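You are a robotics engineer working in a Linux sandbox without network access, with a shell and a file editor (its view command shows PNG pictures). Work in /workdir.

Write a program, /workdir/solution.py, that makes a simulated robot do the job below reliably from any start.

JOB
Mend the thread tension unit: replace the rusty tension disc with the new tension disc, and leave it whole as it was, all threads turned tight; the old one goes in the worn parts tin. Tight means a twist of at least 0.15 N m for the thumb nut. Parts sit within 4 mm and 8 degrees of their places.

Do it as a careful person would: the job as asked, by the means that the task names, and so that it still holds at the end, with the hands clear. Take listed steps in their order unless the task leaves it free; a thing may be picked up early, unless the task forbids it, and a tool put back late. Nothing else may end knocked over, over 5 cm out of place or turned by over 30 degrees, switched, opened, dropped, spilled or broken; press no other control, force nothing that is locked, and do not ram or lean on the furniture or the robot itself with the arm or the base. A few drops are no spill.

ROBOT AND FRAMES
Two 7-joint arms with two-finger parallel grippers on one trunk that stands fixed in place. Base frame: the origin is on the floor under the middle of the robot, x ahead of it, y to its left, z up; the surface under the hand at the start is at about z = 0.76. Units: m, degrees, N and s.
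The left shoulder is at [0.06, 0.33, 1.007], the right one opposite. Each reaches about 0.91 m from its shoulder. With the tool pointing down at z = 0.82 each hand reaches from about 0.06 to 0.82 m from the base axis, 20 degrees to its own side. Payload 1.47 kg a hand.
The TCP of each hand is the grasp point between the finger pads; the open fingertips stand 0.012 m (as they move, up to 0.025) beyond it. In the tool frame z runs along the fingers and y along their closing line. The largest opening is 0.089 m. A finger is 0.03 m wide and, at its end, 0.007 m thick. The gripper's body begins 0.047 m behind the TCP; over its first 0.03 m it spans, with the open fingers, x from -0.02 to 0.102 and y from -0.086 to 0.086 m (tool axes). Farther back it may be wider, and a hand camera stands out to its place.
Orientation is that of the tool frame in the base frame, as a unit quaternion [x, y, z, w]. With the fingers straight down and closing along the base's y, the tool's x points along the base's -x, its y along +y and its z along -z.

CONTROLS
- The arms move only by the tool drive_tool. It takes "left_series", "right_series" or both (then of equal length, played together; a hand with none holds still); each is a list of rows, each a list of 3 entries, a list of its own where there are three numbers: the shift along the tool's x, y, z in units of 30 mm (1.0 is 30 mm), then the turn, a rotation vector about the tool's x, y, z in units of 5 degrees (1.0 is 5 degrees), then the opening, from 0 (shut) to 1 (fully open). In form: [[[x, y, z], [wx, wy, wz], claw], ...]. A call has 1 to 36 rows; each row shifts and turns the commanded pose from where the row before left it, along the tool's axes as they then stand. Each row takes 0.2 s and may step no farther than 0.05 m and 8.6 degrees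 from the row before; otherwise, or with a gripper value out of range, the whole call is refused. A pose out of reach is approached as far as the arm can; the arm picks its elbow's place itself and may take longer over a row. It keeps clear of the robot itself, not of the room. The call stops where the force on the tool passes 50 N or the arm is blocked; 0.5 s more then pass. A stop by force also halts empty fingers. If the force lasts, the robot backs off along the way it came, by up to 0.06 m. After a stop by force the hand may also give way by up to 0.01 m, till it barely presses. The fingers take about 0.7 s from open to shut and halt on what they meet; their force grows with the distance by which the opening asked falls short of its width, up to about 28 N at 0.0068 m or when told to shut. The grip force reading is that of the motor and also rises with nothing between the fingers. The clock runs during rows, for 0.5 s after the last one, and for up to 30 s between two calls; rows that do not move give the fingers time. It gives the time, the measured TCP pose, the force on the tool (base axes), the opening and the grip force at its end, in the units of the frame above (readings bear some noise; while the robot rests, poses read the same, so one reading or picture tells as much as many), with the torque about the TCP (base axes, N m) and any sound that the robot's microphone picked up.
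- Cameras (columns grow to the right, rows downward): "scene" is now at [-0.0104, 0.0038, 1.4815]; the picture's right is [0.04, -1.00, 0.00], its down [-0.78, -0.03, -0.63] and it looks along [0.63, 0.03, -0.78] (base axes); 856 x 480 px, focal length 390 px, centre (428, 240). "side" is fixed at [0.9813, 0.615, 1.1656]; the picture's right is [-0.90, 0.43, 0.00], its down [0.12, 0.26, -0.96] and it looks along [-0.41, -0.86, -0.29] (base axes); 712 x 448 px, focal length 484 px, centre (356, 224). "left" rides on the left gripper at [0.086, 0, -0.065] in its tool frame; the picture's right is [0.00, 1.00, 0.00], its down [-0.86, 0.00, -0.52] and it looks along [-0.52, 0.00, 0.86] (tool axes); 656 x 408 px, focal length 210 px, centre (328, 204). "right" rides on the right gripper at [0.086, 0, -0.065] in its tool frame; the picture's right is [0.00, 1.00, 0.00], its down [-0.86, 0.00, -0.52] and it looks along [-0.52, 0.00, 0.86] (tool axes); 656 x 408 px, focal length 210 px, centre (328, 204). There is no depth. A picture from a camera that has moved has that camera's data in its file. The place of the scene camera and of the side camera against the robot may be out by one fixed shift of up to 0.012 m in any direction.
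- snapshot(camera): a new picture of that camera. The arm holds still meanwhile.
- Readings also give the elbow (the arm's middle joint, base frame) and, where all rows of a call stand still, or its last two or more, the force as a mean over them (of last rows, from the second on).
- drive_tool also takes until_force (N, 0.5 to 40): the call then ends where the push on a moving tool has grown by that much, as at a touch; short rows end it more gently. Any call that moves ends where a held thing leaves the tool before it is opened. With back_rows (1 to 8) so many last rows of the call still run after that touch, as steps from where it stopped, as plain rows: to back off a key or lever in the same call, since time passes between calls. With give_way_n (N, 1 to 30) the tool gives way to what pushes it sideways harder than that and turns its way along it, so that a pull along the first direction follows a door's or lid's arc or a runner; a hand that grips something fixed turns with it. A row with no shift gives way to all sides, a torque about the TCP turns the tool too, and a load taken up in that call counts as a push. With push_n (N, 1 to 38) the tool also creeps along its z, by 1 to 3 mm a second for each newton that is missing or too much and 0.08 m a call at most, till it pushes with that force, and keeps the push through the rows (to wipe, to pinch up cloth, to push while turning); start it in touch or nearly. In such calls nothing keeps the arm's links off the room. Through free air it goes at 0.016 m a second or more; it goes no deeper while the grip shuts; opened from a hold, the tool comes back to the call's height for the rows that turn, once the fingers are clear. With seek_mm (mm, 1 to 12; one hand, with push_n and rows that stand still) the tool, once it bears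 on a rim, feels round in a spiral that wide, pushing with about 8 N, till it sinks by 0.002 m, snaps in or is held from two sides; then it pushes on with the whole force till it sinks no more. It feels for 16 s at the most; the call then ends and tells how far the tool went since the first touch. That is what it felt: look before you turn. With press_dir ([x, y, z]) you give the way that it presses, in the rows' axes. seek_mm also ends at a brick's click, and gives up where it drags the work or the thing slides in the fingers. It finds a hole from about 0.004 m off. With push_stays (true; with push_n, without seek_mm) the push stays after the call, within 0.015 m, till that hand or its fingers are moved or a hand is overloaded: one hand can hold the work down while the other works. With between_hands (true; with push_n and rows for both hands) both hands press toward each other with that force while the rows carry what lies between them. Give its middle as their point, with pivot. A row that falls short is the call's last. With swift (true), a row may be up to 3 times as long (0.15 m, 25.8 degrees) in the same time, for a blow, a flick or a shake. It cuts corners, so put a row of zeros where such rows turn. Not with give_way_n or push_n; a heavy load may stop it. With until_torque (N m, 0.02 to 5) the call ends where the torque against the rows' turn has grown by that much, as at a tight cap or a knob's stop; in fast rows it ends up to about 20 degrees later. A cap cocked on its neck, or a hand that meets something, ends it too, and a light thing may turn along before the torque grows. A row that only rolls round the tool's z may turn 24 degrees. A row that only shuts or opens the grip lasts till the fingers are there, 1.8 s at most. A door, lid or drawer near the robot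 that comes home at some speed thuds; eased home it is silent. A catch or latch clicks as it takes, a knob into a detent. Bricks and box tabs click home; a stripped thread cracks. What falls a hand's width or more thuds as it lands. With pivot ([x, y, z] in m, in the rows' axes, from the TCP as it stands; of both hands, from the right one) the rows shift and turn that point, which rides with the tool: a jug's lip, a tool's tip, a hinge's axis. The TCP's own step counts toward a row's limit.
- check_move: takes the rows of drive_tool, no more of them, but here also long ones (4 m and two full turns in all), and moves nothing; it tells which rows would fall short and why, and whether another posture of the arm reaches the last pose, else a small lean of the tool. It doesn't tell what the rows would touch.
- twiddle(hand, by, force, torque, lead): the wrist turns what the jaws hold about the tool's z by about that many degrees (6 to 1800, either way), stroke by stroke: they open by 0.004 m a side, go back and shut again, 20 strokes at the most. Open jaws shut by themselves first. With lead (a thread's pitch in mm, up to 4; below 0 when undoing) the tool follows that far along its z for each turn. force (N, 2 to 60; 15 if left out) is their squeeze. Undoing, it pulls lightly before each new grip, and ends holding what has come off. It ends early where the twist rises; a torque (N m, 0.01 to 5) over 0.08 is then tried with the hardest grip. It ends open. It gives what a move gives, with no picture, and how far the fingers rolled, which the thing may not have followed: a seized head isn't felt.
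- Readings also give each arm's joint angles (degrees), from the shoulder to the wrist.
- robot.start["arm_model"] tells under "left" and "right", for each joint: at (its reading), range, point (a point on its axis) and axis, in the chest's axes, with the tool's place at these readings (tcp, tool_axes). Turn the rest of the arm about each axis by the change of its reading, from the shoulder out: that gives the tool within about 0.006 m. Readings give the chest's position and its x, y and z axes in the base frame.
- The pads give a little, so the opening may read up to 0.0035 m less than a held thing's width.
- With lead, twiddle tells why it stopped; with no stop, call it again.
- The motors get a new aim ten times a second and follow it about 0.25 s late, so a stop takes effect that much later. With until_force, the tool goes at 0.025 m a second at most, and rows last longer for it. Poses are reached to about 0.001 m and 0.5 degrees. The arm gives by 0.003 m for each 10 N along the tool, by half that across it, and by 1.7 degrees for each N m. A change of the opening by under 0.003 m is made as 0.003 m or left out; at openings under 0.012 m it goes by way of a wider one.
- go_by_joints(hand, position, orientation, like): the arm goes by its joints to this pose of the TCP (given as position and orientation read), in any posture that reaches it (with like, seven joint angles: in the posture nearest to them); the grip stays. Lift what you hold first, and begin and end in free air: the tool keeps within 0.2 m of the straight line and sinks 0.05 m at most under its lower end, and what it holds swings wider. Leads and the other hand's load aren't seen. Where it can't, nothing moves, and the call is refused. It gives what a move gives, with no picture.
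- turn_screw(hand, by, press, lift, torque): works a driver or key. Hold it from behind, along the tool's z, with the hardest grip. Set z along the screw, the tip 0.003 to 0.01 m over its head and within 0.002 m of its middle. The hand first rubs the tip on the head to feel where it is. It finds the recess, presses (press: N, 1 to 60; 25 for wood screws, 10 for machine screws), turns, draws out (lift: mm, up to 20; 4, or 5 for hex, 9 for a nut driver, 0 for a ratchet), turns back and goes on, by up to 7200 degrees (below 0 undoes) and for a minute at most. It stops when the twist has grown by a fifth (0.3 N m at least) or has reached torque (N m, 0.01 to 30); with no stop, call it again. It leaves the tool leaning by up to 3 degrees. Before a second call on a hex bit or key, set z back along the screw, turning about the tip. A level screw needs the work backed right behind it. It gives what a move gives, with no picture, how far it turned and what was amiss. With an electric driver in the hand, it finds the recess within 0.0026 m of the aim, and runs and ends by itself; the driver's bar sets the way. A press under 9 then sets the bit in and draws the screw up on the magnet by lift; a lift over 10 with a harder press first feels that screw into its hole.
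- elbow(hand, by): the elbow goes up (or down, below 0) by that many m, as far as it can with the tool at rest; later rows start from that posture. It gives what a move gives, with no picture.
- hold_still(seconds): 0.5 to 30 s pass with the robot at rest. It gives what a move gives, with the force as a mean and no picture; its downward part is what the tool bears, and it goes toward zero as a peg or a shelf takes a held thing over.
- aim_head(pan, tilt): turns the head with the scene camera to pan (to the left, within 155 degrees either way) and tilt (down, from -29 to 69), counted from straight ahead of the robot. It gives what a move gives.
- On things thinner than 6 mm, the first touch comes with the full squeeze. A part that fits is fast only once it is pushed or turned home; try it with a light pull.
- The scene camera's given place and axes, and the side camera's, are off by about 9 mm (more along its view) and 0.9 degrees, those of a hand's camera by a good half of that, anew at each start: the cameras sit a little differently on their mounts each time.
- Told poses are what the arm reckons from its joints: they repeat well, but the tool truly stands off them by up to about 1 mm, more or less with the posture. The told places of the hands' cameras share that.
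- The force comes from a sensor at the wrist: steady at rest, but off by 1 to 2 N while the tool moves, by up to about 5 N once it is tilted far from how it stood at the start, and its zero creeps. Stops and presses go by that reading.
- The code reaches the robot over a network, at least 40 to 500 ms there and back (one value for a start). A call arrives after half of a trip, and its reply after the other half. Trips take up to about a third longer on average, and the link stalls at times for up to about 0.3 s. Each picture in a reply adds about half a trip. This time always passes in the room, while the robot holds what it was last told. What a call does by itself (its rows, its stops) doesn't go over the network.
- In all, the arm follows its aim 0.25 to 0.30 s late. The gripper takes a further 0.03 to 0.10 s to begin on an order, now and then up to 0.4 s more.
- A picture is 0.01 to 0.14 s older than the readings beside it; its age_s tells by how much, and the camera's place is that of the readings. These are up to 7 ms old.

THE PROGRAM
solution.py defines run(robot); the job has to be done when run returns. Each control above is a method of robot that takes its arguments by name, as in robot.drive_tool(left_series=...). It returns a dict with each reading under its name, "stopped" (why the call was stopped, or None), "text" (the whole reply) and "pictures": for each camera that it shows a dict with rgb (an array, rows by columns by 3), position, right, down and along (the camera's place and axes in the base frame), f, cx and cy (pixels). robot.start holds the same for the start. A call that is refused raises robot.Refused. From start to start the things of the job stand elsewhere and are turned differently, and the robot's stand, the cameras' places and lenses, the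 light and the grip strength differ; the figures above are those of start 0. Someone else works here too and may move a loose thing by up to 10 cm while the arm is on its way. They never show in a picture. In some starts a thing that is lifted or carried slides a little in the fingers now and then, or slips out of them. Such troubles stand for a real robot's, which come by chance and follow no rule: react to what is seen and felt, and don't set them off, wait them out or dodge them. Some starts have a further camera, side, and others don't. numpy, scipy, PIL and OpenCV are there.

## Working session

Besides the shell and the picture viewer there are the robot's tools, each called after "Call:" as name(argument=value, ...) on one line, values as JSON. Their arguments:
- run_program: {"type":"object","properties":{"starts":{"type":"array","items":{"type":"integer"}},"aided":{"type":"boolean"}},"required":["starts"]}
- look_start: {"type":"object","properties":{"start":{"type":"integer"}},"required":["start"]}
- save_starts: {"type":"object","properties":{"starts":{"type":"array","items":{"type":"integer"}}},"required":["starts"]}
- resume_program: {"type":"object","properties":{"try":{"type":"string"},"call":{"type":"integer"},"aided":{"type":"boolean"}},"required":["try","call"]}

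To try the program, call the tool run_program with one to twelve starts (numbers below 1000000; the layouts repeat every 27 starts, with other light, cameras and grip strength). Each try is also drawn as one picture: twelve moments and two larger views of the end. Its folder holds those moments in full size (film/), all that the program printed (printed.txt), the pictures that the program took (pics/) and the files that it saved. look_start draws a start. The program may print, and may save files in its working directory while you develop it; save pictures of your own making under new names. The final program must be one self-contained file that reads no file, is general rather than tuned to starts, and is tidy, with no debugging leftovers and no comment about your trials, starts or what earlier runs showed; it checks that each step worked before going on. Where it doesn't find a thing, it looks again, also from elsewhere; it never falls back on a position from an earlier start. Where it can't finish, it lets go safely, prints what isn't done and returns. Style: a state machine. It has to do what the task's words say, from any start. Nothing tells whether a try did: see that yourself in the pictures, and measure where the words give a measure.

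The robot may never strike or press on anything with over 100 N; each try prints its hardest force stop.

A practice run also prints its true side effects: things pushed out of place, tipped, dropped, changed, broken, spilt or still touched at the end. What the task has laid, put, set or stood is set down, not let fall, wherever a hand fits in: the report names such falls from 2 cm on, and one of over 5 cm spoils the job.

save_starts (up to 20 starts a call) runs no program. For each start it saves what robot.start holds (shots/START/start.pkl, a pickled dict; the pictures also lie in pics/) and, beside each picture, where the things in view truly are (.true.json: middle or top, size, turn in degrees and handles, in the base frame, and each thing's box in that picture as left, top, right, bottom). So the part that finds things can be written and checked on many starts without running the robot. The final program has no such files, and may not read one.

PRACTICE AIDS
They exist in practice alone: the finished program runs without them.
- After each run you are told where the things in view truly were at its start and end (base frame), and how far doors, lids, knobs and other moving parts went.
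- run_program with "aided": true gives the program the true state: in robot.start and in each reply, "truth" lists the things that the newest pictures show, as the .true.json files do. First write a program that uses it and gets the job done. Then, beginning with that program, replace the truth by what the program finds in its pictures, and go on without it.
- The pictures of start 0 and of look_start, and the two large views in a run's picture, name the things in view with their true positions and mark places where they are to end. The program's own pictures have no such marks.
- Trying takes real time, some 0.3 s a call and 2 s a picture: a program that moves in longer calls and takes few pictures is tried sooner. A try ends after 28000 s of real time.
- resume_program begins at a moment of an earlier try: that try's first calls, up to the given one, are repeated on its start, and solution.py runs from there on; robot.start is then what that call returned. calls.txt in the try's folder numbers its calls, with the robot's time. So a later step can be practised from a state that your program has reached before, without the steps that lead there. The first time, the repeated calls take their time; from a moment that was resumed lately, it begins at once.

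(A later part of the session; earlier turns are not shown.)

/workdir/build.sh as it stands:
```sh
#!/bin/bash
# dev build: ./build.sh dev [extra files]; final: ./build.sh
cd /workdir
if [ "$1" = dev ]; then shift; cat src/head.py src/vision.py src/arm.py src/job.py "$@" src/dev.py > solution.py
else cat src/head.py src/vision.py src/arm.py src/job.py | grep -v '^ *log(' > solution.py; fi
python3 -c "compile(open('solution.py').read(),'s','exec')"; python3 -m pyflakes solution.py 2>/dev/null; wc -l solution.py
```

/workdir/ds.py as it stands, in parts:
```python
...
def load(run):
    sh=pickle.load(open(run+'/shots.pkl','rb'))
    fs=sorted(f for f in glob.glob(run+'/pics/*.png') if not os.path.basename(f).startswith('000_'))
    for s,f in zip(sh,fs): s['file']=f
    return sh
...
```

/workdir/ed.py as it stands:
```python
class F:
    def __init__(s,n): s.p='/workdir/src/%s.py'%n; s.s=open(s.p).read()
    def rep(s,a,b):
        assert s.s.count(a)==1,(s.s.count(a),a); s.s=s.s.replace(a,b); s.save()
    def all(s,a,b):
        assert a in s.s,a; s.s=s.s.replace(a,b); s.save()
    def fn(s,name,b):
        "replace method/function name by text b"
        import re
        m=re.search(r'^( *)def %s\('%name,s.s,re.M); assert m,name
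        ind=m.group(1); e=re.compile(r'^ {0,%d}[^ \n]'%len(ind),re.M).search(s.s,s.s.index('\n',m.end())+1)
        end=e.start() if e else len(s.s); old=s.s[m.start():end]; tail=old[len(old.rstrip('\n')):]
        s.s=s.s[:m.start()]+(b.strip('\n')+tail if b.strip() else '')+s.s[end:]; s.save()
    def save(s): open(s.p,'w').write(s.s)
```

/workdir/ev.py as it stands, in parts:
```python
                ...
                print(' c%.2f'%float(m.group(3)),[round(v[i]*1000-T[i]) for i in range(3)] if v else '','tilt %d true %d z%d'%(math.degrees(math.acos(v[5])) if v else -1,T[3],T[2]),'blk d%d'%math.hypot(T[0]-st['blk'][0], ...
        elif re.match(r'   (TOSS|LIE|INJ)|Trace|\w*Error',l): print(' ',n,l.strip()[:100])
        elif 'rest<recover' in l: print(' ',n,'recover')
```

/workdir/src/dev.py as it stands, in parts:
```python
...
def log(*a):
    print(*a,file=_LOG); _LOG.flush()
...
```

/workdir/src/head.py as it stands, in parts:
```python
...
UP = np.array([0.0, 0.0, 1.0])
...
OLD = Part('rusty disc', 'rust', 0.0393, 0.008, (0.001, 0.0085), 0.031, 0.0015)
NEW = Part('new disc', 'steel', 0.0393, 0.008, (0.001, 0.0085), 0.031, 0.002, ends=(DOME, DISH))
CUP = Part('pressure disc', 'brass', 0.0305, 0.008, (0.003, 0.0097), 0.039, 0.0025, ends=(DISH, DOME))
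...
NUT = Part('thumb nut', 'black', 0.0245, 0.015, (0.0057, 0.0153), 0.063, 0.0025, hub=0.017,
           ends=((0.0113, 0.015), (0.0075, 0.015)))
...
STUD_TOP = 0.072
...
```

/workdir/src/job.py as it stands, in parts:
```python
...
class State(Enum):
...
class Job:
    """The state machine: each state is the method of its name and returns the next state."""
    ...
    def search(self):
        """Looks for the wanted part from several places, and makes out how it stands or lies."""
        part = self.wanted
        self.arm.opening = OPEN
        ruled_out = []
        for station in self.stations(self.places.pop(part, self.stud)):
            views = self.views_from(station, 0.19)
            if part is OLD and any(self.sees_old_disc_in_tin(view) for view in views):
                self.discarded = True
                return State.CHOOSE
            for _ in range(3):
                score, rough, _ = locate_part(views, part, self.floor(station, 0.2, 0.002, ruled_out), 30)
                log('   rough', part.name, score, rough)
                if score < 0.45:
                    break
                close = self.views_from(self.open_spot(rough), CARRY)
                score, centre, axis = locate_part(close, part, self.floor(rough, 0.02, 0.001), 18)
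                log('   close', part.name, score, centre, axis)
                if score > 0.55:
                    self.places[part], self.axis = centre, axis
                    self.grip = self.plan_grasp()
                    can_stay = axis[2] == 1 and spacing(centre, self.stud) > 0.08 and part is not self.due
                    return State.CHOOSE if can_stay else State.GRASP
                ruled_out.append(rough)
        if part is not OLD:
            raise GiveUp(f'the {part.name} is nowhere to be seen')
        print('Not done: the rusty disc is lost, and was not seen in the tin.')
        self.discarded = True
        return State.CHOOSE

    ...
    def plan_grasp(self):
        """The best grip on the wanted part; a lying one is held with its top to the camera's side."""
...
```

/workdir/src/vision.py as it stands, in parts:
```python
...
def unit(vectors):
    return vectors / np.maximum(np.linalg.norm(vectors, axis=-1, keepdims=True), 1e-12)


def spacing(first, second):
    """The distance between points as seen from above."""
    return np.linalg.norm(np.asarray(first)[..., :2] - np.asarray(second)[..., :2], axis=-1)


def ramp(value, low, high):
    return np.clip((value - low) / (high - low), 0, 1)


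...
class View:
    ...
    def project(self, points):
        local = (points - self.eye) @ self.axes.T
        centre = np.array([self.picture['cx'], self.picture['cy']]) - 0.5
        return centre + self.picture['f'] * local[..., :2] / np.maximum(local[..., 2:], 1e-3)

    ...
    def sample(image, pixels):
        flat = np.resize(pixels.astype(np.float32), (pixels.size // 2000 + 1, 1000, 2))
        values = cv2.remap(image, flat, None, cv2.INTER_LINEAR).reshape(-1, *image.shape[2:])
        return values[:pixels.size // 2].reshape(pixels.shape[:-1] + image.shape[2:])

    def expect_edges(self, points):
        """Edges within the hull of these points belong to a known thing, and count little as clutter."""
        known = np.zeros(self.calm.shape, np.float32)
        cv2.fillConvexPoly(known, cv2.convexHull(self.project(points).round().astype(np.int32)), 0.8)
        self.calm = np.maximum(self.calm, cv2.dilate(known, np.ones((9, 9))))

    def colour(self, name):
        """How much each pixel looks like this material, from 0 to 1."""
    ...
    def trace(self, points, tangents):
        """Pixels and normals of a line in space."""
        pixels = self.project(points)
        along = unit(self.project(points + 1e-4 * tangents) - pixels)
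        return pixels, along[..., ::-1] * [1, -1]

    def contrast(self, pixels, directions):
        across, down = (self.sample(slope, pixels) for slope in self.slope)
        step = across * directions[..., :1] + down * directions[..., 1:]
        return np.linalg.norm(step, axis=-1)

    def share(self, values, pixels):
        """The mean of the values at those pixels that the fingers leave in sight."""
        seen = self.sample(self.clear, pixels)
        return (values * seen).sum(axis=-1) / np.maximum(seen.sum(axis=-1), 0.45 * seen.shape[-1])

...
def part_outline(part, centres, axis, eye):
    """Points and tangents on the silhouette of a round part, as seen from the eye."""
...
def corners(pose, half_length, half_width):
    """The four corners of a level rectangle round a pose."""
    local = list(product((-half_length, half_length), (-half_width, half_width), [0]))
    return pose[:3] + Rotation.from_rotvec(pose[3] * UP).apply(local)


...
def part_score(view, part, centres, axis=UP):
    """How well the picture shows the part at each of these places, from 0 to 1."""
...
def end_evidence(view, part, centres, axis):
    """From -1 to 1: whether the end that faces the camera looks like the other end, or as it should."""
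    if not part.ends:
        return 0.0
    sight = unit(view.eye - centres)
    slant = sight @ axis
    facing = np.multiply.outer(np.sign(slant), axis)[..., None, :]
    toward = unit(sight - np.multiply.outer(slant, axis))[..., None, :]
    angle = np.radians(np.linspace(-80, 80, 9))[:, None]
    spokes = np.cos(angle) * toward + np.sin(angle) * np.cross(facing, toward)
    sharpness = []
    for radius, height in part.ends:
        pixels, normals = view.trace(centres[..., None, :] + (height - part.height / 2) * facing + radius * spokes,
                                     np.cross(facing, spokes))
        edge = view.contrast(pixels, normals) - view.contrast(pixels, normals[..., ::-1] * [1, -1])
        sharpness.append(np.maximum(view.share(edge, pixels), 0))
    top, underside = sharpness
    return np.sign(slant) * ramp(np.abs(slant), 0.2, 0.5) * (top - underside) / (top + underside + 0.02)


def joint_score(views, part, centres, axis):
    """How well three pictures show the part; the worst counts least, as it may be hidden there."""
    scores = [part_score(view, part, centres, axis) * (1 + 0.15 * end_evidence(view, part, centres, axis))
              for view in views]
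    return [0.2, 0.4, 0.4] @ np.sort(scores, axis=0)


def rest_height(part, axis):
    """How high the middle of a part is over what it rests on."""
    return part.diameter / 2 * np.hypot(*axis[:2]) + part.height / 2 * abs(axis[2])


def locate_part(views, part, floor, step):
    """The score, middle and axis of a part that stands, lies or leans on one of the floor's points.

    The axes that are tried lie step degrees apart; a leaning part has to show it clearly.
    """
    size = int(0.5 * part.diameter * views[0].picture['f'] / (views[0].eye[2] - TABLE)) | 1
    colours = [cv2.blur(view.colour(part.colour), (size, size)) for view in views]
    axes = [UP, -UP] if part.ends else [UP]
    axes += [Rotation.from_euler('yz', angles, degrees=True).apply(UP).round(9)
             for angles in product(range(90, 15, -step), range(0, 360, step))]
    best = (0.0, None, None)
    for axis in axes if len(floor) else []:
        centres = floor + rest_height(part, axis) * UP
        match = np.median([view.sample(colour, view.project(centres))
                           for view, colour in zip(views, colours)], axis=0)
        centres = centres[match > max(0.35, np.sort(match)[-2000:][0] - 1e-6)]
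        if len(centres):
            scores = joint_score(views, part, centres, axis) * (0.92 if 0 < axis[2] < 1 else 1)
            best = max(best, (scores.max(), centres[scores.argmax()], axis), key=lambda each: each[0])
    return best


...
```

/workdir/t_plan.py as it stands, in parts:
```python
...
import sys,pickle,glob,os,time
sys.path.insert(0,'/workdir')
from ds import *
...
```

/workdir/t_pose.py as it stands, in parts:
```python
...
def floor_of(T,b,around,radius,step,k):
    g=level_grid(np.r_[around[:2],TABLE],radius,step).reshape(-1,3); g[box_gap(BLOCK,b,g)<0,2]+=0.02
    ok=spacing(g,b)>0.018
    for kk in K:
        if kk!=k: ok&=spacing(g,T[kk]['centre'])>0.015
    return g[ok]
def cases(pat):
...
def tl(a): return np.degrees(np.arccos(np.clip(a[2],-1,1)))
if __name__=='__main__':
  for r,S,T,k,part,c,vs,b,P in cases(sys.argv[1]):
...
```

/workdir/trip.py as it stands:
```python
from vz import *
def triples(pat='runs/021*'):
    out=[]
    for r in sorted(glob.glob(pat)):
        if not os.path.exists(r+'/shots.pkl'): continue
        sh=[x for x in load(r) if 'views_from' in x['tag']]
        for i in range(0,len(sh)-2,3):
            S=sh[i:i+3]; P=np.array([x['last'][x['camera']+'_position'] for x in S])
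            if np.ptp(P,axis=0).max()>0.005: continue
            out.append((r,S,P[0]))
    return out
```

View /tmp/m.png

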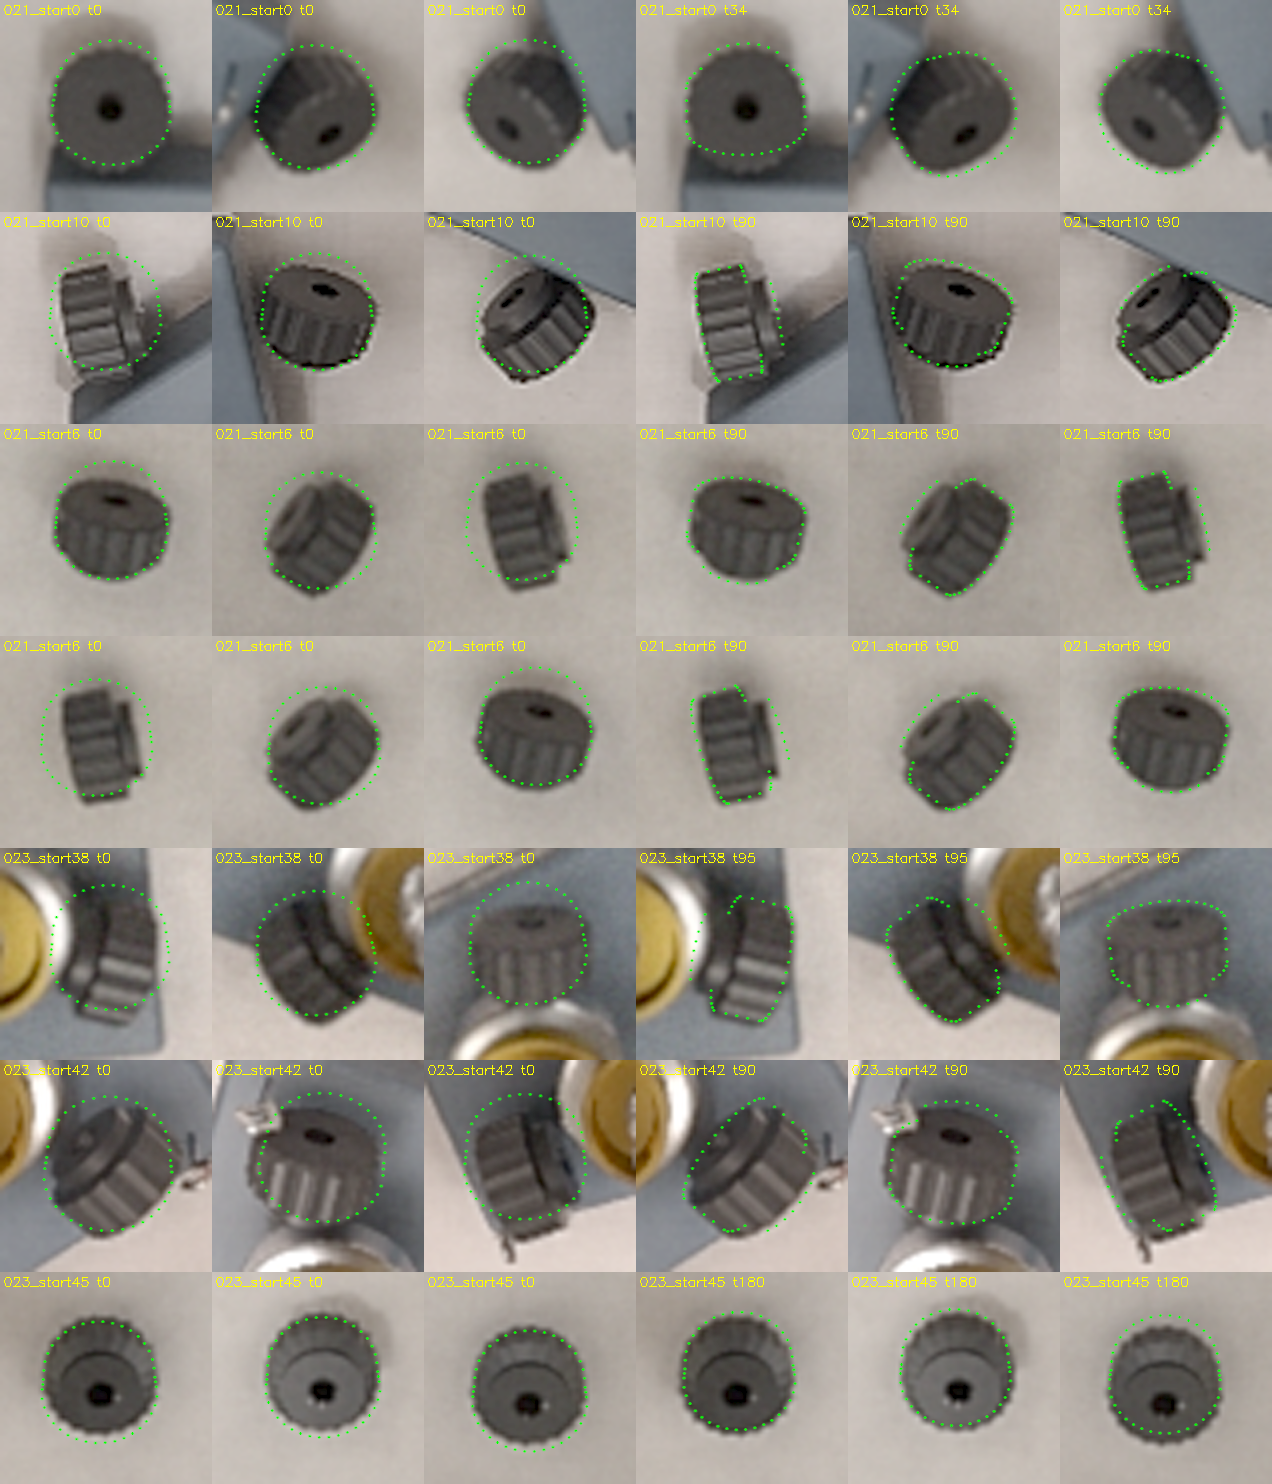

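```bash
cd /workdir; sed -i 's/np.linspace(-80, 80, 9)/np.linspace(-50, 50, 7)/' src/vision.py; cat > t_sel.py <<'E'
from t_pose import *
from dataclasses import replace
K['old']=replace(OLD,ends=NEW.ends); cnt={}; out=[]
AX=[UP,-UP]+[Rotation.from_euler('yz',a,degrees=True).apply(UP).round(9) for a in product(range(90,15,-18),range(0,360,18))]
for r,S,T,k,part,c,vs,b,P in cases(sys.argv[1]):
    if spacing(c,P)>0.04: continue
    cnt[r,k,T[k]['tilt']]=cnt.get((r,k,T[k]['tilt']),0)+1
    if cnt[r,k,T[k]['tilt']]>1+2*(T[k]['tilt']>20): continue
    foot=corners(b,0.0475,0.0355)
    for v in vs: v.expect_edges(np.vstack([foot,foot+0.02*UP,b[:3]+STUD_TOP*UP]))
    fl=floor_of(T,b,c,0.007,0.001,k); F=[]
    for a in AX:
        cs=fl+rest_height(part,a)*UP; f=[]
        for v in vs:
            pts,tg=part_outline(part,cs,a,v.eye); px,n=v.trace(pts,tg); con=v.contrast(px,n); al=v.contrast(px,n[...,::-1]*[1,-1])
            e=np.maximum(con-al,0)
            f.append([part_score(v,part,cs,a),end_evidence(v,part,cs,a)+0*cs[:,0],v.share(e,px),v.share(np.sqrt(e),px),v.share(np.log(e+0.01),px),v.share(np.log(e+0.03),px)])
        F.append(f)
    out.append(dict(name='%s %s %d'%(k,r[5:],S[-1]['n']),k=k,tilt=T[k]['tilt'],c=c,fl=fl,F=np.array(F,'f4'),AX=np.array(AX)))
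pickle.dump(out,open(sys.argv[2],'wb'))
E
(python3 t_sel.py 'runs/02[012]*' /tmp/s1.pkl &  python3 t_sel.py 'runs/023*' /tmp/s2.pkl; wait); cat > /tmp/r.py <<'E'
import sys; sys.path.insert(0,'/workdir')
from t_pose import *
D=pickle.load(open('/tmp/s1.pkl','rb'))+pickle.load(open('/tmp/s2.pkl','rb')); print(len(D))
def rule(name,f,lean=0.92,show=True):
    bad=[]; mar=[]
    for d in D:
        F=d['F']; AX=d['AX']; s=f(F)*np.where((AX[:,2]>0)&(AX[:,2]<1),lean,1)[:,None]
        if d['k']=='spr': s[1]=0
        T=np.array([tl(a) for a in AX]); t=d['tilt']; t=min(t,180-t) if d['k']=='spr' else t
        ok=np.abs(T-t)<=19 if 5<t<85 else np.abs(T-t)<=6
        m=s.max(1); g=m[ok].max()/m[~ok].max(); mar.append(g)
        if g<1.03: bad.append('%s T%d>%d %.2f'%(d['name'].replace('_start',':'),t,T[~ok][m[~ok].argmax()],g))
    print(name,'wrong',sum(np.array(mar)<1),'med %.2f'%np.median(mar),bad if show else '')
J=lambda F,w=0.15: np.einsum('v,avp->ap',[0.2,0.4,0.4],np.sort(F[:,:,0]*(1+w*F[:,:,1]),axis=1))
if __name__=='__main__':
    rule('base',J)
    for p in (0.5,1): rule('lin%.1f'%p,lambda F:J(F)*F[:,:,2].mean(1)**p)
    for p in (1,2): rule('sqrt%.1f'%p,lambda F:J(F)*F[:,:,3].mean(1)**p)
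    for p in (0.5,1): rule('log.01 %.1f'%p,lambda F:J(F)*np.exp(p*F[:,:,4].mean(1)))
    for p in (1,): rule('log.03 %.1f'%p,lambda F:J(F)*np.exp(p*F[:,:,5].mean(1)))
E
python3 /tmp/r.py
```

```text
59
base wrong 4 med 1.22 ['nut 021:0 72 T34>0 0.99', 'nut 021:10 80 T90>36 1.01', 'nut 021:6 98 T90>0 1.00', 'nut 021:6 117 T90>0 1.01', 'nut 023:38 311 T95>18 0.93', 'nut 023:42 242 T90>36 0.92']
lin0.5 wrong 2 med 1.40 ['nut 021:0 72 T34>0 1.02', 'nut 023:38 311 T95>36 1.03', 'nut 023:42 242 T90>36 0.84', 'nut 023:45 367 T180>0 0.97']
lin1.0 wrong 2 med 1.54 ['old 021:10 233 T180>0 1.02', 'nut 023:42 242 T90>36 0.72', 'nut 023:45 309 T180>0 1.01', 'nut 023:45 367 T180>0 0.89']
sqrt1.0 wrong 3 med 1.39 ['nut 023:38 311 T95>36 0.95', 'nut 023:42 242 T90>18 0.83', 'nut 023:45 367 T180>0 0.95']
sqrt2.0 wrong 6 med 1.60 ['old 021:10 233 T180>0 0.98', 'old 021:10 259 T180>0 0.98', 'nut 023:38 311 T95>36 0.89', 'nut 023:42 242 T90>18 0.70', 'nut 023:45 309 T180>0 0.95', 'nut 023:45 367 T180>0 0.86']
log.01 0.5 wrong 3 med 1.39 ['nut 023:38 311 T95>36 0.93', 'nut 023:42 242 T90>36 0.87', 'nut 023:45 309 T180>0 1.02', 'nut 023:45 367 T180>0 0.94']
log.01 1.0 wrong 6 med 1.57 ['old 021:10 233 T180>0 0.93', 'old 021:10 259 T180>0 0.93', 'nut 023:38 311 T95>36 0.85', 'nut 023:42 242 T90>18 0.78', 'nut 023:45 309 T180>0 0.91', 'nut 023:45 367 T180>0 0.85']
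log.03 1.0 wrong 6 med 1.52 ['old 021:10 233 T180>0 0.97', 'old 021:10 259 T180>0 0.98', 'nut 023:38 311 T95>36 0.92', 'nut 023:42 242 T90>36 0.84', 'nut 023:45 309 T180>0 0.96', 'nut 023:45 367 T180>0 0.88']
```

```bash
cd /workdir; python3 - <<'E'
s=open('t_sel.py').read()
s=s.replace("v.share(np.sqrt(e),px),v.share(np.log(e+0.01),px),v.share(np.log(e+0.03),px)])","fill(2),fill(3.5),fill(-3),fill(-5)])")
s=s.replace("            f.append(","            n=n*np.sign(np.sum((px-v.project(cs)[:,None])*n,-1,keepdims=True)); fill=lambda q: v.share(v.sample(v.colour(part.colour),px-q*n),px)\n            f.append(")
open('t_sel.py','w').write(s)
E
(python3 t_sel.py 'runs/02[012]*' /tmp/s1.pkl &  python3 t_sel.py 'runs/023*' /tmp/s2.pkl; wait); cat > /tmp/r.py <<'E'
import sys; sys.path.insert(0,'/workdir')
from t_pose import *
D=pickle.load(open('/tmp/s1.pkl','rb'))+pickle.load(open('/tmp/s2.pkl','rb')); print(len(D))
def rule(name,f,lean=0.92,show=True):
    bad=[]; mar=[]; ev=[]
    for d in D:
        F=d['F']; AX=d['AX']; s=f(F)*np.where((AX[:,2]>0)&(AX[:,2]<1),lean,1)[:,None]
        s[1]=0
        T=np.array([tl(a) for a in AX]); t=d['tilt']; t=min(t,180-t)
        ok=np.abs(T-t)<=19 if 5<t<85 else np.abs(T-t)<=6
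        m=s.max(1); g=m[ok].max()/m[~ok].max(); mar.append(g)
        if g<1.04: bad.append('%s T%d>%d %.2f'%(d['name'].replace('_start',':'),t,T[~ok][m[~ok].argmax()],g))
        i,j=np.unravel_index(s.argmax(),s.shape)
        if d['k']!='spr': ev.append((d['k'],d['tilt'],round(float(F[i,:,1,j].sum()),1)))
    print(name,'wrong',sum(np.array(mar)<1),'med %.2f'%np.median(mar),bad if show else '')
    return sorted(ev)
W=lambda X: np.einsum('v,avp->ap',[0.2,0.4,0.4],np.sort(X,axis=1))
rule('raw',lambda F:W(F[:,:,0]))
rule('lin.5',lambda F:W(F[:,:,0])*F[:,:,2].mean(1)**0.5)
for i in (3,4):
  for p in (1,2):
    rule('fill%d^%d'%(i,p),lambda F:W(F[:,:,0]*F[:,:,i]**p))
    ev=rule('fill%d^%d spill'%(i,p),lambda F:W(F[:,:,0]*F[:,:,i]**p*(1-0.5*F[:,:,6])))
print(ev)
E
python3 /tmp/r.py
```

```text
59
raw wrong 2 med 1.21 ['nut 021:0 72 T34>0 1.02', 'nut 021:10 80 T90>18 1.03', 'nut 023:38 311 T85>18 0.97', 'nut 023:42 242 T90>36 0.94']
lin.5 wrong 1 med 1.46 ['nut 021:0 72 T34>0 1.04', 'nut 021:10 80 T90>36 1.03', 'nut 023:38 311 T85>18 1.02', 'nut 023:42 242 T90>36 0.84']
fill3^1 wrong 2 med 1.26 ['nut 021:0 72 T34>0 1.03', 'nut 021:1 74 T0>90 1.01', 'nut 021:10 80 T90>36 1.04', 'nut 023:38 311 T85>72 0.96', 'nut 023:42 242 T90>54 0.93']
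fill3^1 spill wrong 3 med 1.27 ['nut 021:0 72 T34>0 0.99', 'nut 021:10 80 T90>36 1.01', 'nut 023:38 311 T85>72 0.95', 'nut 023:42 242 T90>54 0.91']
fill3^2 wrong 5 med 1.23 ['nut 021:0 72 T34>90 0.99', 'nut 021:1 74 T0>90 0.95', 'nut 023:38 311 T85>72 0.93', 'nut 023:42 242 T90>54 0.92', 'cup 023:45 203 T0>18 0.99']
fill3^2 spill wrong 3 med 1.26 ['nut 021:0 72 T34>90 1.03', 'nut 021:1 74 T0>90 1.01', 'nut 021:10 80 T90>54 1.03', 'nut 023:38 311 T85>72 0.92', 'nut 023:42 242 T90>54 0.91', 'cup 023:45 203 T0>18 0.99']
fill4^1 wrong 2 med 1.23 ['nut 023:38 311 T85>72 0.98', 'cup 023:42 187 T0>18 1.01', 'nut 023:42 242 T90>54 0.95']
fill4^1 spill wrong 2 med 1.25 ['nut 021:0 72 T34>0 1.02', 'nut 021:10 80 T90>36 1.02', 'nut 023:38 311 T85>72 0.97', 'cup 023:42 187 T0>18 1.01', 'nut 023:42 242 T90>54 0.94']
fill4^2 wrong 3 med 1.22 ['nut 023:38 311 T85>72 0.95', 'cup 023:42 187 T0>18 0.92', 'nut 023:42 242 T90>54 0.97']
fill4^2 spill wrong 3 med 1.24 ['nut 021:0 72 T34>0 1.03', 'nut 021:10 80 T90>36 1.03', 'nut 023:38 311 T85>72 0.94', 'cup 023:42 187 T0>18 0.92', 'nut 023:42 242 T90>54 0.96']
[('cup', 0, -0.3), ('cup', 0, -0.0), ('cup', 0, 1.4), ('cup', 0, 1.5), ('cup', 0, 1.5), ('cup', 0, 1.8), ('cup', 0, 1.9), ('cup', 0, 2.1), ('cup', 0, 2.1), ('new', 0, 1.3), ('new', 0, 1.6), ('new', 0, 1.9), ('new', 0, 2.0), ('new', 0, 2.5), ('nut', 0, 1.1), ('nut', 0, 1.1), ('nut', 0, 1.5), ('nut', 0, 1.6), ('nut', 0, 1.8), ('nut', 0, 1.9), ('nut', 0, 1.9), ('nut', 0, 2.0), ('nut', 0, 2.1), ('nut', 0, 2.1), ('nut', 0, 2.2), ('nut', 34, -0.1), ('nut', 90, 0.0), ('nut', 90, 0.2), ('nut', 90, 0.2), ('nut', 90, 0.4), ('nut', 95, 0.1), ('nut', 180, -2.0), ('nut', 180, -1.9), ('nut', 180, -1.4), ('old', 0, 1.6), ('old', 0, 2.6), ('old', 13, -0.9), ('old', 90, 0.3), ('old', 180, -2.8), ('old',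 180, -2.8), ('old', 180, -2.7), ('old', 180, -2.7), ('old', 180, -2.2)]
```

```bash
cd /workdir; cat > /tmp/e.py <<'E'
import sys; sys.path.insert(0,'/workdir')
from ed import F
h=F('head'); v=F('vision'); j=F('job')
v.fn('end_evidence','''
def end_evidence(view, part, centre, axis):
    """From -1 to 1: whether the end that faces the camera looks like the other end, or as it should."""
    sight = unit(view.eye - centre)
    slant = sight @ axis
    facing, toward = np.sign(slant) * axis, unit(sight - slant * axis)
    spokes = Rotation.from_rotvec(np.outer(np.linspace(-50, 50, 7), facing), degrees=True).apply(toward)
    sharpness = []
    for radius, height in part.ends:
        arc = centre + (height - part.height / 2) * facing + radius * spokes
        pixels, normals = view.trace(arc, np.cross(facing, spokes))
        edge = view.contrast(pixels, normals) - view.contrast(pixels, normals[..., ::-1] * [1, -1])
        sharpness.append(max(view.share(edge, pixels), 0))
    top, underside = sharpness
    return np.sign(slant) * ramp(abs(slant), 0.2, 0.5) * (top - underside) / (top + underside + 0.02)
''')
v.fn('joint_score','''
def joint_score(views, part, centres, axis):
    """How well three pictures show the part; the worst counts least, as it may be hidden there."""
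    return [0.2, 0.4, 0.4] @ np.sort([part_score(view, part, centres, axis) for view in views], axis=0)
''')
v.rep('''    axes = [UP, -UP] if part.ends else [UP]
    axes += [Rotation.from_euler('yz', angles, degrees=True).apply(UP).round(9)
             for angles in product(range(90, 15, -step), range(0, 360, step))]
''','''    axes = [Rotation.from_euler('yz', angles, degrees=True).apply(UP).round(9)
            for angles in [(0, 0), *product(range(90, 15, -step), range(0, 360, step))]]
''')
j.rep('''                if score > 0.55:
''','''                if score > 0.55:
                    if part.ends and axis[2] in (0, 1):
                        evidence = sum(end_evidence(view, part, centre, axis) for view in close)
                        axis = -axis if evidence < -0.2 else axis
                        log('   ends', evidence)
''')
E
python3 /tmp/e.py; cat > src/flip_test.py <<'E'

MOST_STEPS=200
FLIP={NEW:'new',CUP:'cup',NUT:'nut'}
_flipped=set(); _tries={}
_search=Job.search
def _s(self):
    r=_search(self); part=self.wanted
    if part in FLIP and part not in _flipped and r in (State.CHOOSE,State.GRASP):
        t=self.robot.full[FLIP[part]]['tilt']
        if t>150 or _tries.get(part,0)>=3: _flipped.add(part)
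        else:
            _tries[part]=_tries.get(part,0)+1; self.axis=-self.axis; self.grip=self.plan_grasp(); log('   LIE'); return State.GRASP
    return r
Job.search=_s
_pick=Job.pick
Job.pick=lambda s: State.SEARCH if s.wanted in FLIP and s.wanted not in _flipped else _pick(s)
E
./build.sh dev src/flip_test.py; sed -i "s/elif re.match(r'   (TOSS|LIE|INJ)/elif re.match(r'   (TOSS|LIE|INJ|ends)/" ev.py
```

```text
1535 solution.py
```

Call:
run_program(starts=[40,46,47,49,51,52], aided=true)

```text
start 40: the program ran to its end; ended at 1538 s after 817 calls; force stops 0; side effects: none; picture: runs/024_start40/film.png
truly, at the start (base frame, m): tension block middle [0.578, -0.062, 0.796], turned -116.0 degrees; new tension disc middle [0.587, -0.29, 0.764], turned -94.0 degrees; brass pressure disc middle [0.578, -0.062, 0.803], turned -116.0 degrees; tension spring middle [0.578, -0.062, 0.812], turned -116.0 degrees; thumb nut middle [0.578, -0.062, 0.83], turned -116.0 degrees; rusty tension disc middle [0.578, -0.062, 0.795], turned -116.0 degrees; worn parts tin top [0.577, 0.083, 0.764], turned -116.0 degrees; worn parts tin middle [0.577, 0.083, 0.771], turned -116.0 degrees
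truly, at the end (base frame, m): tension block middle [0.578, -0.062, 0.796], turned -116.0 degrees; new tension disc middle [0.817, -0.145, 0.764], turned 160.0 degrees; brass pressure disc middle [0.642, -0.218, 0.764], turned -115.0 degrees; tension spring middle [0.57, -0.188, 0.77], turned -114.0 degrees; thumb nut middle [0.672, -0.149, 0.767], turned -118.0 degrees; rusty tension disc middle [0.581, 0.084, 0.768], turned 78.0 degrees; worn parts tin top [0.578, 0.085, 0.764], turned -116.0 degrees; felt patch middle [0.82, -0.415, 0.761], turned -85.0 degrees; stitch length dial middle [0.894, -0.249, 0.978], turned to -20.0 degrees (shut -60.0, open 60.0); lint roller middle [0.869, -0.504, 0.785], turned 1.0 degrees; stitch pattern dial middle [0.894, -0.249, 0.895], turned to -60.0 degrees (shut -60.0, open 60.0); handwheel middle [0.955, -0.32, 0.975], turned to -0.0 degrees (shut 0.0, open 360.0); sea green thread spool middle [0.789, -0.64, 0.776], turned 32.0 degrees; bobbin winder shaft middle [0.945, -0.26, 1.039], turned to 0.0 degrees (shut 0.0, open 360.0); power switch middle [0.855, -0.239, 0.796], slid to 0.0 (shut 0.0, open 0.022); moss green thread spool middle [0.818, -0.622, 0.775], turned 34.0 degrees
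truly, parts that move: stitch length dial turns from -60 (shut) to 60 (open) degrees: -20 at the start, -20 to -20 on the way, -20 at the end; stitch pattern dial turns from -60 (shut) to 60 (open) degrees: -60 at the start, -60 to -60 on the way, -60 at the end; bobbin winder shaft turns from 0 (shut) to 360 (open) degrees: 0 at the start, 0 to 0 on the way, 0 at the end; bobbin winder lever slides from 0 (shut) to 20 (open) mm: -0 at the start, -0 to -0 on the way, 0 at the end; handwheel turns from 0 (shut) to 360 (open) degrees: -0 at the start, -0 to -0 on the way, -0 at the end; power switch slides from 0 (shut) to 22 (open) mm: 0 at the start, 0 to 0 on the way, 0 at the end; reverse button slides from 0 (shut) to 3 (open) mm: -0 at the start, -0 to -0 on the way, -0 at the end; start stop button slides from 0 (shut) to 3 (open) mm: -0 at the start, -0 to -0 on the way, -0 at the end
DISCARD: the rusty disc is not in the fingers
GRASP: something is in the way of the fingers
PUT_ASIDE: the rusty disc is not in the fingers
GRASP: the new disc is not in the fingers
GRASP: the new disc is not in the fingers
PUT_ASIDE: the new disc is not in the fingers
Stopped: the new disc is nowhere to be seen. Not done: fit the new disc, fit the pressure disc, fit the spring, fit the thumb nut, tighten the thumb nut.

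start 46: the program ran to its end; ended at 636 s after 336 calls; force stops 0; side effects: none; picture: runs/024_start46/film.png
truly, at the start (base frame, m): tension block middle [0.61, -0.14, 0.796], turned -60.0 degrees; new tension disc middle [0.64, 0.006, 0.764], turned -115.0 degrees; brass pressure disc middle [0.61, -0.14, 0.803], turned -60.0 degrees; tension spring middle [0.61, -0.14, 0.812], turned -60.0 degrees; thumb nut middle [0.61, -0.14, 0.83], turned -60.0 degrees; rusty tension disc middle [0.61, -0.14, 0.795], turned -60.0 degrees; worn parts tin top [0.542, -0.003, 0.764], turned 4.0 degrees; worn parts tin middle [0.542, -0.003, 0.771], turned 4.0 degrees; felt offcut middle [0.688, 0.14, 0.765], turned -20.0 degrees
truly, at the end (base frame, m): tension block middle [0.61, -0.14, 0.796], turned -60.0 degrees; new tension disc middle [0.58, -0.345, 0.764], turned 59.0 degrees; brass pressure disc middle [0.628, -0.278, 0.764], turned 136.0 degrees; tension spring middle [0.681, -0.246, 0.77], turned -41.0 degrees; thumb nut middle [0.566, -0.258, 0.767], turned -12.0 degrees; rusty tension disc middle [0.542, -0.003, 0.768], turned 85.0 degrees; worn parts tin top [0.542, -0.003, 0.764], turned 4.0 degrees; felt patch middle [0.82, -0.365, 0.761], turned -85.0 degrees; worn parts tin middle [0.542, -0.003, 0.771], turned 4.0 degrees; lint roller middle [0.869, -0.454, 0.785], turned 1.0 degrees
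truly, parts that move: stitch length dial turns from -60 (shut) to 60 (open) degrees: -20 at the start, -20 to -20 on the way, -20 at the end; stitch pattern dial turns from -60 (shut) to 60 (open) degrees: -60 at the start, -60 to -60 on the way, -60 at the end; bobbin winder shaft turns from 0 (shut) to 360 (open) degrees: 0 at the start, 0 to 0 on the way, 0 at the end; handwheel turns from 0 (shut) to 360 (open) degrees: -0 at the start, -0 to -0 on the way, -0 at the end; bobbin winder lever slides from 0 (shut) to 20 (open) mm: -0 at the start, -0 to -0 on the way, -0 at the end; power switch slides from 0 (shut) to 22 (open) mm: 0 at the start, 0 to 0 on the way, 0 at the end; speed slider slides from 0 (shut) to 40 (open) mm: 0 at the start, 0 to 0 on the way, 0 at the end; accessory drawer slides from 0 (shut) to 65 (open) mm: 0 at the start, 0 to 0 on the way, 0 at the end
PUT_ASIDE: the pressure disc is not in the fingers
PUT_ASIDE: the pressure disc is not in the fingers
PUT_ASIDE: the new disc is not in the fingers
Stopped: the new disc is nowhere to be seen. Not done: fit the new disc, fit the pressure disc, fit the spring, fit the thumb nut, tighten the thumb nut.

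start 47: the program ran to its end; ended at 1222 s after 622 calls; force stops 0; side effects: none; picture: runs/024_start47/film.png
truly, at the start (base frame, m): tension block middle [0.559, -0.028, 0.796], turned -78.0 degrees; new tension disc middle [0.536, -0.146, 0.764], turned 112.0 degrees; brass pressure disc middle [0.559, -0.028, 0.803], turned -78.0 degrees; tension spring middle [0.559, -0.028, 0.812], turned -78.0 degrees; thumb nut middle [0.559, -0.028, 0.83], turned -78.0 degrees; rusty tension disc middle [0.559, -0.028, 0.795], turned -78.0 degrees; worn parts tin top [0.529, 0.178, 0.764], turned -77.0 degrees; worn parts tin middle [0.529, 0.178, 0.771], turned -77.0 degrees; felt offcut middle [0.638, 0.19, 0.765], turned -20.0 degrees; scrap tray middle [0.65, 0.19, 0.775], turned -90.0 degrees
truly, at the end (base frame, m): tension block middle [0.558, -0.028, 0.796], turned -78.0 degrees; new tension disc middle [0.557, -0.028, 0.795], turned 11.0 degrees; brass pressure disc middle [0.557, -0.028, 0.803], turned -155.0 degrees; tension spring middle [0.556, -0.027, 0.812], turned -63.0 degrees; thumb nut middle [0.558, -0.028, 0.83], turned 63.0 degrees; rusty tension disc middle [0.531, 0.178, 0.768], turned -52.0 degrees; worn parts tin top [0.529, 0.178, 0.764], turned -77.0 degrees; worn parts tin middle [0.529, 0.178, 0.771], turned -77.0 degrees; stitch length dial middle [0.844, -0.149, 0.978], turned to -20.0 degrees (shut -60.0, open 60.0); speed slider middle [0.845, 0.0, 0.983], slid to 0.0 (shut 0.0, open 0.04); felt offcut middle [0.662, 0.156, 0.765], turned 50.0 degrees; stitch pattern dial middle [0.844, -0.149, 0.895], turned to -60.0 degrees (shut -60.0, open 60.0); power switch middle [0.805, -0.139, 0.796],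 slid to 0.0 (shut 0.0, open 0.022); felt offcut middle [0.638, 0.19, 0.765], turned -20.0 degrees; scrap tray middle [0.65, 0.19, 0.775], turned -90.0 degrees; reverse button middle [0.85, 0.117, 0.978], slid to -0.0 (shut 0.0, open 0.003)
truly, parts that move: stitch length dial turns from -60 (shut) to 60 (open) degrees: -20 at the start, -20 to -20 on the way, -20 at the end; handwheel turns from 0 (shut) to 360 (open) degrees: -0 at the start, -0 to -0 on the way, -0 at the end; stitch pattern dial turns from -60 (shut) to 60 (open) degrees: -60 at the start, -60 to -60 on the way, -60 at the end; power switch slides from 0 (shut) to 22 (open) mm: 0 at the start, 0 to 0 on the way, 0 at the end; speed slider slides from 0 (shut) to 40 (open) mm: 0 at the start, 0 to 0 on the way, 0 at the end; accessory drawer slides from 0 (shut) to 65 (open) mm: 0 at the start, 0 to 0 on the way, 0 at the end; bobbin cover slides from 0 (shut) to 34 (open) mm: 0 at the start, 0 to 0 on the way, 0 at the end; presser foot lever turns from 0 (shut) to 55 (open) degrees: -0 at the start, -0 to -0 on the way, -0 at the end
PUT_ASIDE: the new disc is not in the fingers
PUT_ASIDE: the thumb nut is not in the fingers
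The tension unit is mended.

start 49: the program ran to its end; ended at 1044 s after 457 calls; force stops 0; side effects: none; picture: runs/024_start49/film.png
truly, at the start (base frame, m): tension block middle [0.709, -0.168, 0.796], turned -61.0 degrees; new tension disc middle [0.716, -0.04, 0.764], turned -90.0 degrees; brass pressure disc middle [0.709, -0.168, 0.803], turned -61.0 degrees; tension spring middle [0.709, -0.168, 0.812], turned -61.0 degrees; thumb nut middle [0.709, -0.168, 0.83], turned -61.0 degrees; rusty tension disc middle [0.709, -0.168, 0.795], turned -61.0 degrees; worn parts tin top [0.578, 0.048, 0.764], turned -73.0 degrees; worn parts tin middle [0.578, 0.048, 0.771], turned -73.0 degrees; felt offcut middle [0.688, 0.09, 0.765], turned -20.0 degrees; scrap tray middle [0.7, 0.09, 0.775], turned -90.0 degrees; felt offcut middle [0.715, 0.124, 0.765], turned -90.0 degrees; felt offcut middle [0.712, 0.056, 0.765], turned 50.0 degrees
truly, at the end (base frame, m): tension block middle [0.709, -0.168, 0.796], turned -61.0 degrees; new tension disc middle [0.74, -0.331, 0.764], turned 139.0 degrees; brass pressure disc middle [0.611, -0.089, 0.764], turned -62.0 degrees; tension spring middle [0.592, -0.167, 0.77], turned -61.0 degrees; thumb nut middle [0.629, -0.246, 0.767], turned -15.0 degrees; rusty tension disc middle [0.58, 0.049, 0.768], turned -15.0 degrees; worn parts tin top [0.578, 0.048, 0.764], turned -73.0 degrees; felt patch middle [0.82, -0.415, 0.761], turned -85.0 degrees; lint roller middle [0.869, -0.504, 0.785], turned 1.0 degrees; stitch length dial middle [0.894, -0.249, 0.978], turned to -20.0 degrees (shut -60.0, open 60.0); stitch pattern dial middle [0.894, -0.249, 0.895], turned to -60.0 degrees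 (shut -60.0, open 60.0); sea green thread spool middle [0.789, -0.64, 0.776], turned 32.0 degrees; moss green thread spool middle [0.818, -0.622, 0.775], turned 34.0 degrees; handwheel middle [0.955, -0.32, 0.975], turned to -0.0 degrees (shut 0.0, open 360.0); forest green thread spool middle [0.846, -0.605, 0.775], turned 33.0 degrees; power switch middle [0.855, -0.239, 0.796], slid to 0.0 (shut 0.0, open 0.022)
truly, parts that move: stitch length dial turns from -60 (shut) to 60 (open) degrees: -20 at the start, -20 to -20 on the way, -20 at the end; stitch pattern dial turns from -60 (shut) to 60 (open) degrees: -60 at the start, -60 to -60 on the way, -60 at the end; bobbin winder lever slides from 0 (shut) to 20 (open) mm: -0 at the start, -0 to -0 on the way, -0 at the end; handwheel turns from 0 (shut) to 360 (open) degrees: -0 at the start, -0 to -0 on the way, -0 at the end; power switch slides from 0 (shut) to 22 (open) mm: 0 at the start, 0 to 0 on the way, 0 at the end; speed slider slides from 0 (shut) to 40 (open) mm: 0 at the start, 0 to 0 on the way, 0 at the end; presser foot lever turns from 0 (shut) to 55 (open) degrees: -0 at the start, -0 to -0 on the way, -0 at the end; accessory drawer slides from 0 (shut) to 65 (open) mm: 0 at the start, 0 to 0 on the way, 0 at the end
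PUT_ASIDE: the new disc is not in the fingers
PUT_ASIDE: the new disc is not in the fingers
PUT_ASIDE: the new disc is not in the fingers
PUT_ASIDE: the new disc is not in the fingers
Stopped: the new disc is nowhere to be seen. Not done: fit the new disc, fit the pressure disc, fit the spring, fit the thumb nut, tighten the thumb nut.

start 51: the program ran to its end; ended at 1242 s after 636 calls; force stops 0; side effects: none; picture: runs/024_start51/film.png
truly, at the start (base frame, m): tension block middle [0.639, -0.015, 0.796], turned -124.0 degrees; new tension disc middle [0.519, -0.05, 0.764], turned -65.0 degrees; brass pressure disc middle [0.639, -0.015, 0.803], turned -124.0 degrees; tension spring middle [0.639, -0.015, 0.812], turned -124.0 degrees; thumb nut middle [0.639, -0.015, 0.83], turned -124.0 degrees; rusty tension disc middle [0.639, -0.015, 0.795], turned -124.0 degrees; worn parts tin top [0.476, 0.103, 0.764], turned -99.0 degrees; worn parts tin middle [0.476, 0.103, 0.771], turned -99.0 degrees; stitch length dial middle [0.794, -0.199, 0.978], turned to -20.0 degrees (shut -60.0, open 60.0); speed slider middle [0.795, -0.05, 0.983], slid to 0.0 (shut 0.0, open 0.04); stitch pattern dial middle [0.794, -0.199, 0.895], turned to -60.0 degrees (shut -60.0, open 60.0); felt offcut middle [0.588, 0.14, 0.765], turned -20.0 degrees; scrap tray middle [0.6, 0.14, 0.775], turned -90.0 degrees; power switch middle [0.755, -0.189, 0.796], slid to 0.0 (shut 0.0, open 0.022); bobbin winder lever middle [0.837, -0.158, 1.043], slid to -0.0 (shut 0.0, open 0.02); felt offcut middle [0.612, 0.106, 0.765], turned 50.0 degrees
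truly, at the end (base frame, m): tension block middle [0.634, -0.025, 0.796], turned -124.0 degrees; new tension disc middle [0.634, -0.024, 0.795], turned -95.0 degrees; brass pressure disc middle [0.634, -0.024, 0.803], turned 95.0 degrees; tension spring middle [0.632, -0.024, 0.812], turned -116.0 degrees; thumb nut middle [0.634, -0.025, 0.83], turned -50.0 degrees; rusty tension disc middle [0.48, 0.104, 0.768], turned -83.0 degrees; worn parts tin top [0.476, 0.104, 0.764], turned -99.0 degrees; speed slider middle [0.795, -0.05, 0.983], slid to 0.0 (shut 0.0, open 0.04); stitch length dial middle [0.794, -0.199, 0.978], turned to -20.0 degrees (shut -60.0, open 60.0); reverse button middle [0.8, 0.067, 0.978], slid to -0.0 (shut 0.0, open 0.003); worn parts tin middle [0.476, 0.104, 0.771], turned -99.0 degrees; stitch pattern dial middle [0.794, -0.199, 0.895], turned to -60.0 degrees (shut -60.0, open 60.0); start stop button middle [0.8, 0.067, 0.942], slid to -0.0 (shut 0.0, open 0.003); felt offcut middle [0.612, 0.106, 0.765], turned 50.0 degrees; bobbin winder lever middle [0.837, -0.158, 1.043], slid to -0.0 (shut 0.0, open 0.02); presser foot lever middle [0.82, 0.012, 0.909], turned to -0.0 degrees (shut 0.0, open 55.0)
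truly, parts that move: stitch length dial turns from -60 (shut) to 60 (open) degrees: -20 at the start, -20 to -20 on the way, -20 at the end; speed slider slides from 0 (shut) to 40 (open) mm: 0 at the start, 0 to 0 on the way, 0 at the end; stitch pattern dial turns from -60 (shut) to 60 (open) degrees: -60 at the start, -60 to -60 on the way, -60 at the end; power switch slides from 0 (shut) to 22 (open) mm: 0 at the start, 0 to 0 on the way, 0 at the end; bobbin winder lever slides from 0 (shut) to 20 (open) mm: -0 at the start, -0 to -0 on the way, -0 at the end; bobbin winder shaft turns from 0 (shut) to 360 (open) degrees: 0 at the start, 0 to 0 on the way, 0 at the end; handwheel turns from 0 (shut) to 360 (open) degrees: -0 at the start, -0 to -0 on the way, -0 at the end; reverse button slides from 0 (shut) to 3 (open) mm: -0 at the start, -0 to -0 on the way, -0 at the end
GRASP: the new disc is not in the fingers
PUT_ASIDE: the new disc is not in the fingers
FIT: the new disc does not go over the stud
FIT: the new disc does not go over the stud
PUT_ASIDE: the new disc is not in the fingers
PUT_ASIDE: the thumb nut is not in the fingers
PUT_ASIDE: the thumb nut is not in the fingers
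The tension unit is mended.

start 52: the program ran to its end; ended at 2570 s after 959 calls; force stops 0; side effects: none; picture: runs/024_start52/film.png
truly, at the start (base frame, m): tension block middle [0.613, -0.075, 0.796], turned -101.0 degrees; new tension disc middle [0.478, -0.051, 0.764], turned -7.0 degrees; brass pressure disc middle [0.613, -0.075, 0.803], turned -101.0 degrees; tension spring middle [0.613, -0.075, 0.812], turned -101.0 degrees; thumb nut middle [0.613, -0.075, 0.83], turned -101.0 degrees; rusty tension disc middle [0.613, -0.075, 0.795], turned -101.0 degrees; worn parts tin top [0.485, 0.18, 0.764], turned -87.0 degrees; worn parts tin middle [0.485, 0.18, 0.771], turned -87.0 degrees; felt offcut middle [0.588, 0.19, 0.765], turned -20.0 degrees; scrap tray middle [0.6, 0.19, 0.775], turned -90.0 degrees; felt offcut middle [0.612, 0.156, 0.765], turned 50.0 degrees; felt offcut middle [0.615, 0.224, 0.765], turned -90.0 degrees; reverse button middle [0.8, 0.117, 0.978], slid to -0.0 (shut 0.0, open 0.003); start stop button middle [0.8, 0.117, 0.942], slid to -0.0 (shut 0.0, open 0.003); speed slider middle [0.795, 0.0, 0.983], slid to 0.0 (shut 0.0, open 0.04); bobbin cover middle [0.773, 0.11, 0.829], slid to 0.0 (shut 0.0, open 0.034)
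truly, at the end (base frame, m): tension block middle [0.528, -0.15, 0.796], turned -100.0 degrees; new tension disc middle [0.528, -0.15, 0.8], turned 175.0 degrees; brass pressure disc middle [0.527, -0.151, 0.803], turned -58.0 degrees; tension spring middle [0.528, -0.15, 0.812], turned -106.0 degrees; thumb nut middle [0.477, -0.132, 0.767], turned -59.0 degrees; rusty tension disc middle [0.484, 0.179, 0.768], turned -56.0 degrees; worn parts tin top [0.485, 0.18, 0.764], turned -87.0 degrees; stitch length dial middle [0.794, -0.149, 0.978], turned to -20.0 degrees (shut -60.0, open 60.0); stitch pattern dial middle [0.794, -0.149, 0.895], turned to -60.0 degrees (shut -60.0, open 60.0); power switch middle [0.755, -0.139, 0.796], slid to 0.0 (shut 0.0, open 0.022); felt patch middle [0.72, -0.315, 0.761], turned -85.0 degrees; speed slider middle [0.795, 0.0, 0.983], slid to 0.0 (shut 0.0, open 0.04); bobbin winder lever middle [0.837, -0.108, 1.043], slid to -0.0 (shut 0.0, open 0.02); bobbin winder shaft middle [0.845, -0.16, 1.039], turned to 0.0 degrees (shut 0.0, open 360.0); handwheel middle [0.855, -0.219, 0.975], turned to -0.0 degrees (shut 0.0, open 360.0); worn parts tin middle [0.485, 0.18, 0.771], turned -87.0 degrees
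truly, parts that move: reverse button slides from 0 (shut) to 3 (open) mm: -0 at the start, -0 to -0 on the way, -0 at the end; start stop button slides from 0 (shut) to 3 (open) mm: -0 at the start, -0 to -0 on the way, -0 at the end; speed slider slides from 0 (shut) to 40 (open) mm: 0 at the start, 0 to 0 on the way, 0 at the end; bobbin cover slides from 0 (shut) to 34 (open) mm: 0 at the start, 0 to 0 on the way, 0 at the end; stitch length dial turns from -60 (shut) to 60 (open) degrees: -20 at the start, -20 to -20 on the way, -20 at the end; handwheel turns from 0 (shut) to 360 (open) degrees: -0 at the start, -0 to -0 on the way, -0 at the end; bobbin winder shaft turns from 0 (shut) to 360 (open) degrees: 0 at the start, 0 to 0 on the way, 0 at the end; stitch pattern dial turns from -60 (shut) to 60 (open) degrees: -60 at the start, -60 to -60 on the way, -60 at the end
FIT: the new disc does not go over the stud
FIT: the new disc does not go over the stud
FIT: the new disc does not go over the stud
FIT: the new disc does not go over the stud
FIT: the new disc does not go over the stud
FIT: the new disc does not go over the stud
FIT: the new disc does not go over the stud
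FIT: the new disc does not go over the stud
FIT: the new disc does not go over the stud
FIT: the new disc does not go over the stud
FIT: the new disc does not go over the stud
FIT: the new disc does not go over the stud
FIT: the new disc does not go over the stud
FIT: the new disc does not go over the stud
FIT: the new disc does not go over the stud
FIT: the new disc does not go over the stud
FIT: the new disc does not go over the stud
FIT: the new disc does not go over the stud
FIT: the new disc does not go over the stud
FIT: the new disc does not go over the stud
FIT: the new disc does not go over the stud
FIT: the new disc does not go over the stud
FIT: the new disc does not go over the stud
GRASP: something is in the way of the fingers
GRASP: something is in the way of the fingers
Stopped: too many steps have failed. Not done: fit the thumb nut, tighten the thumb nut.
```

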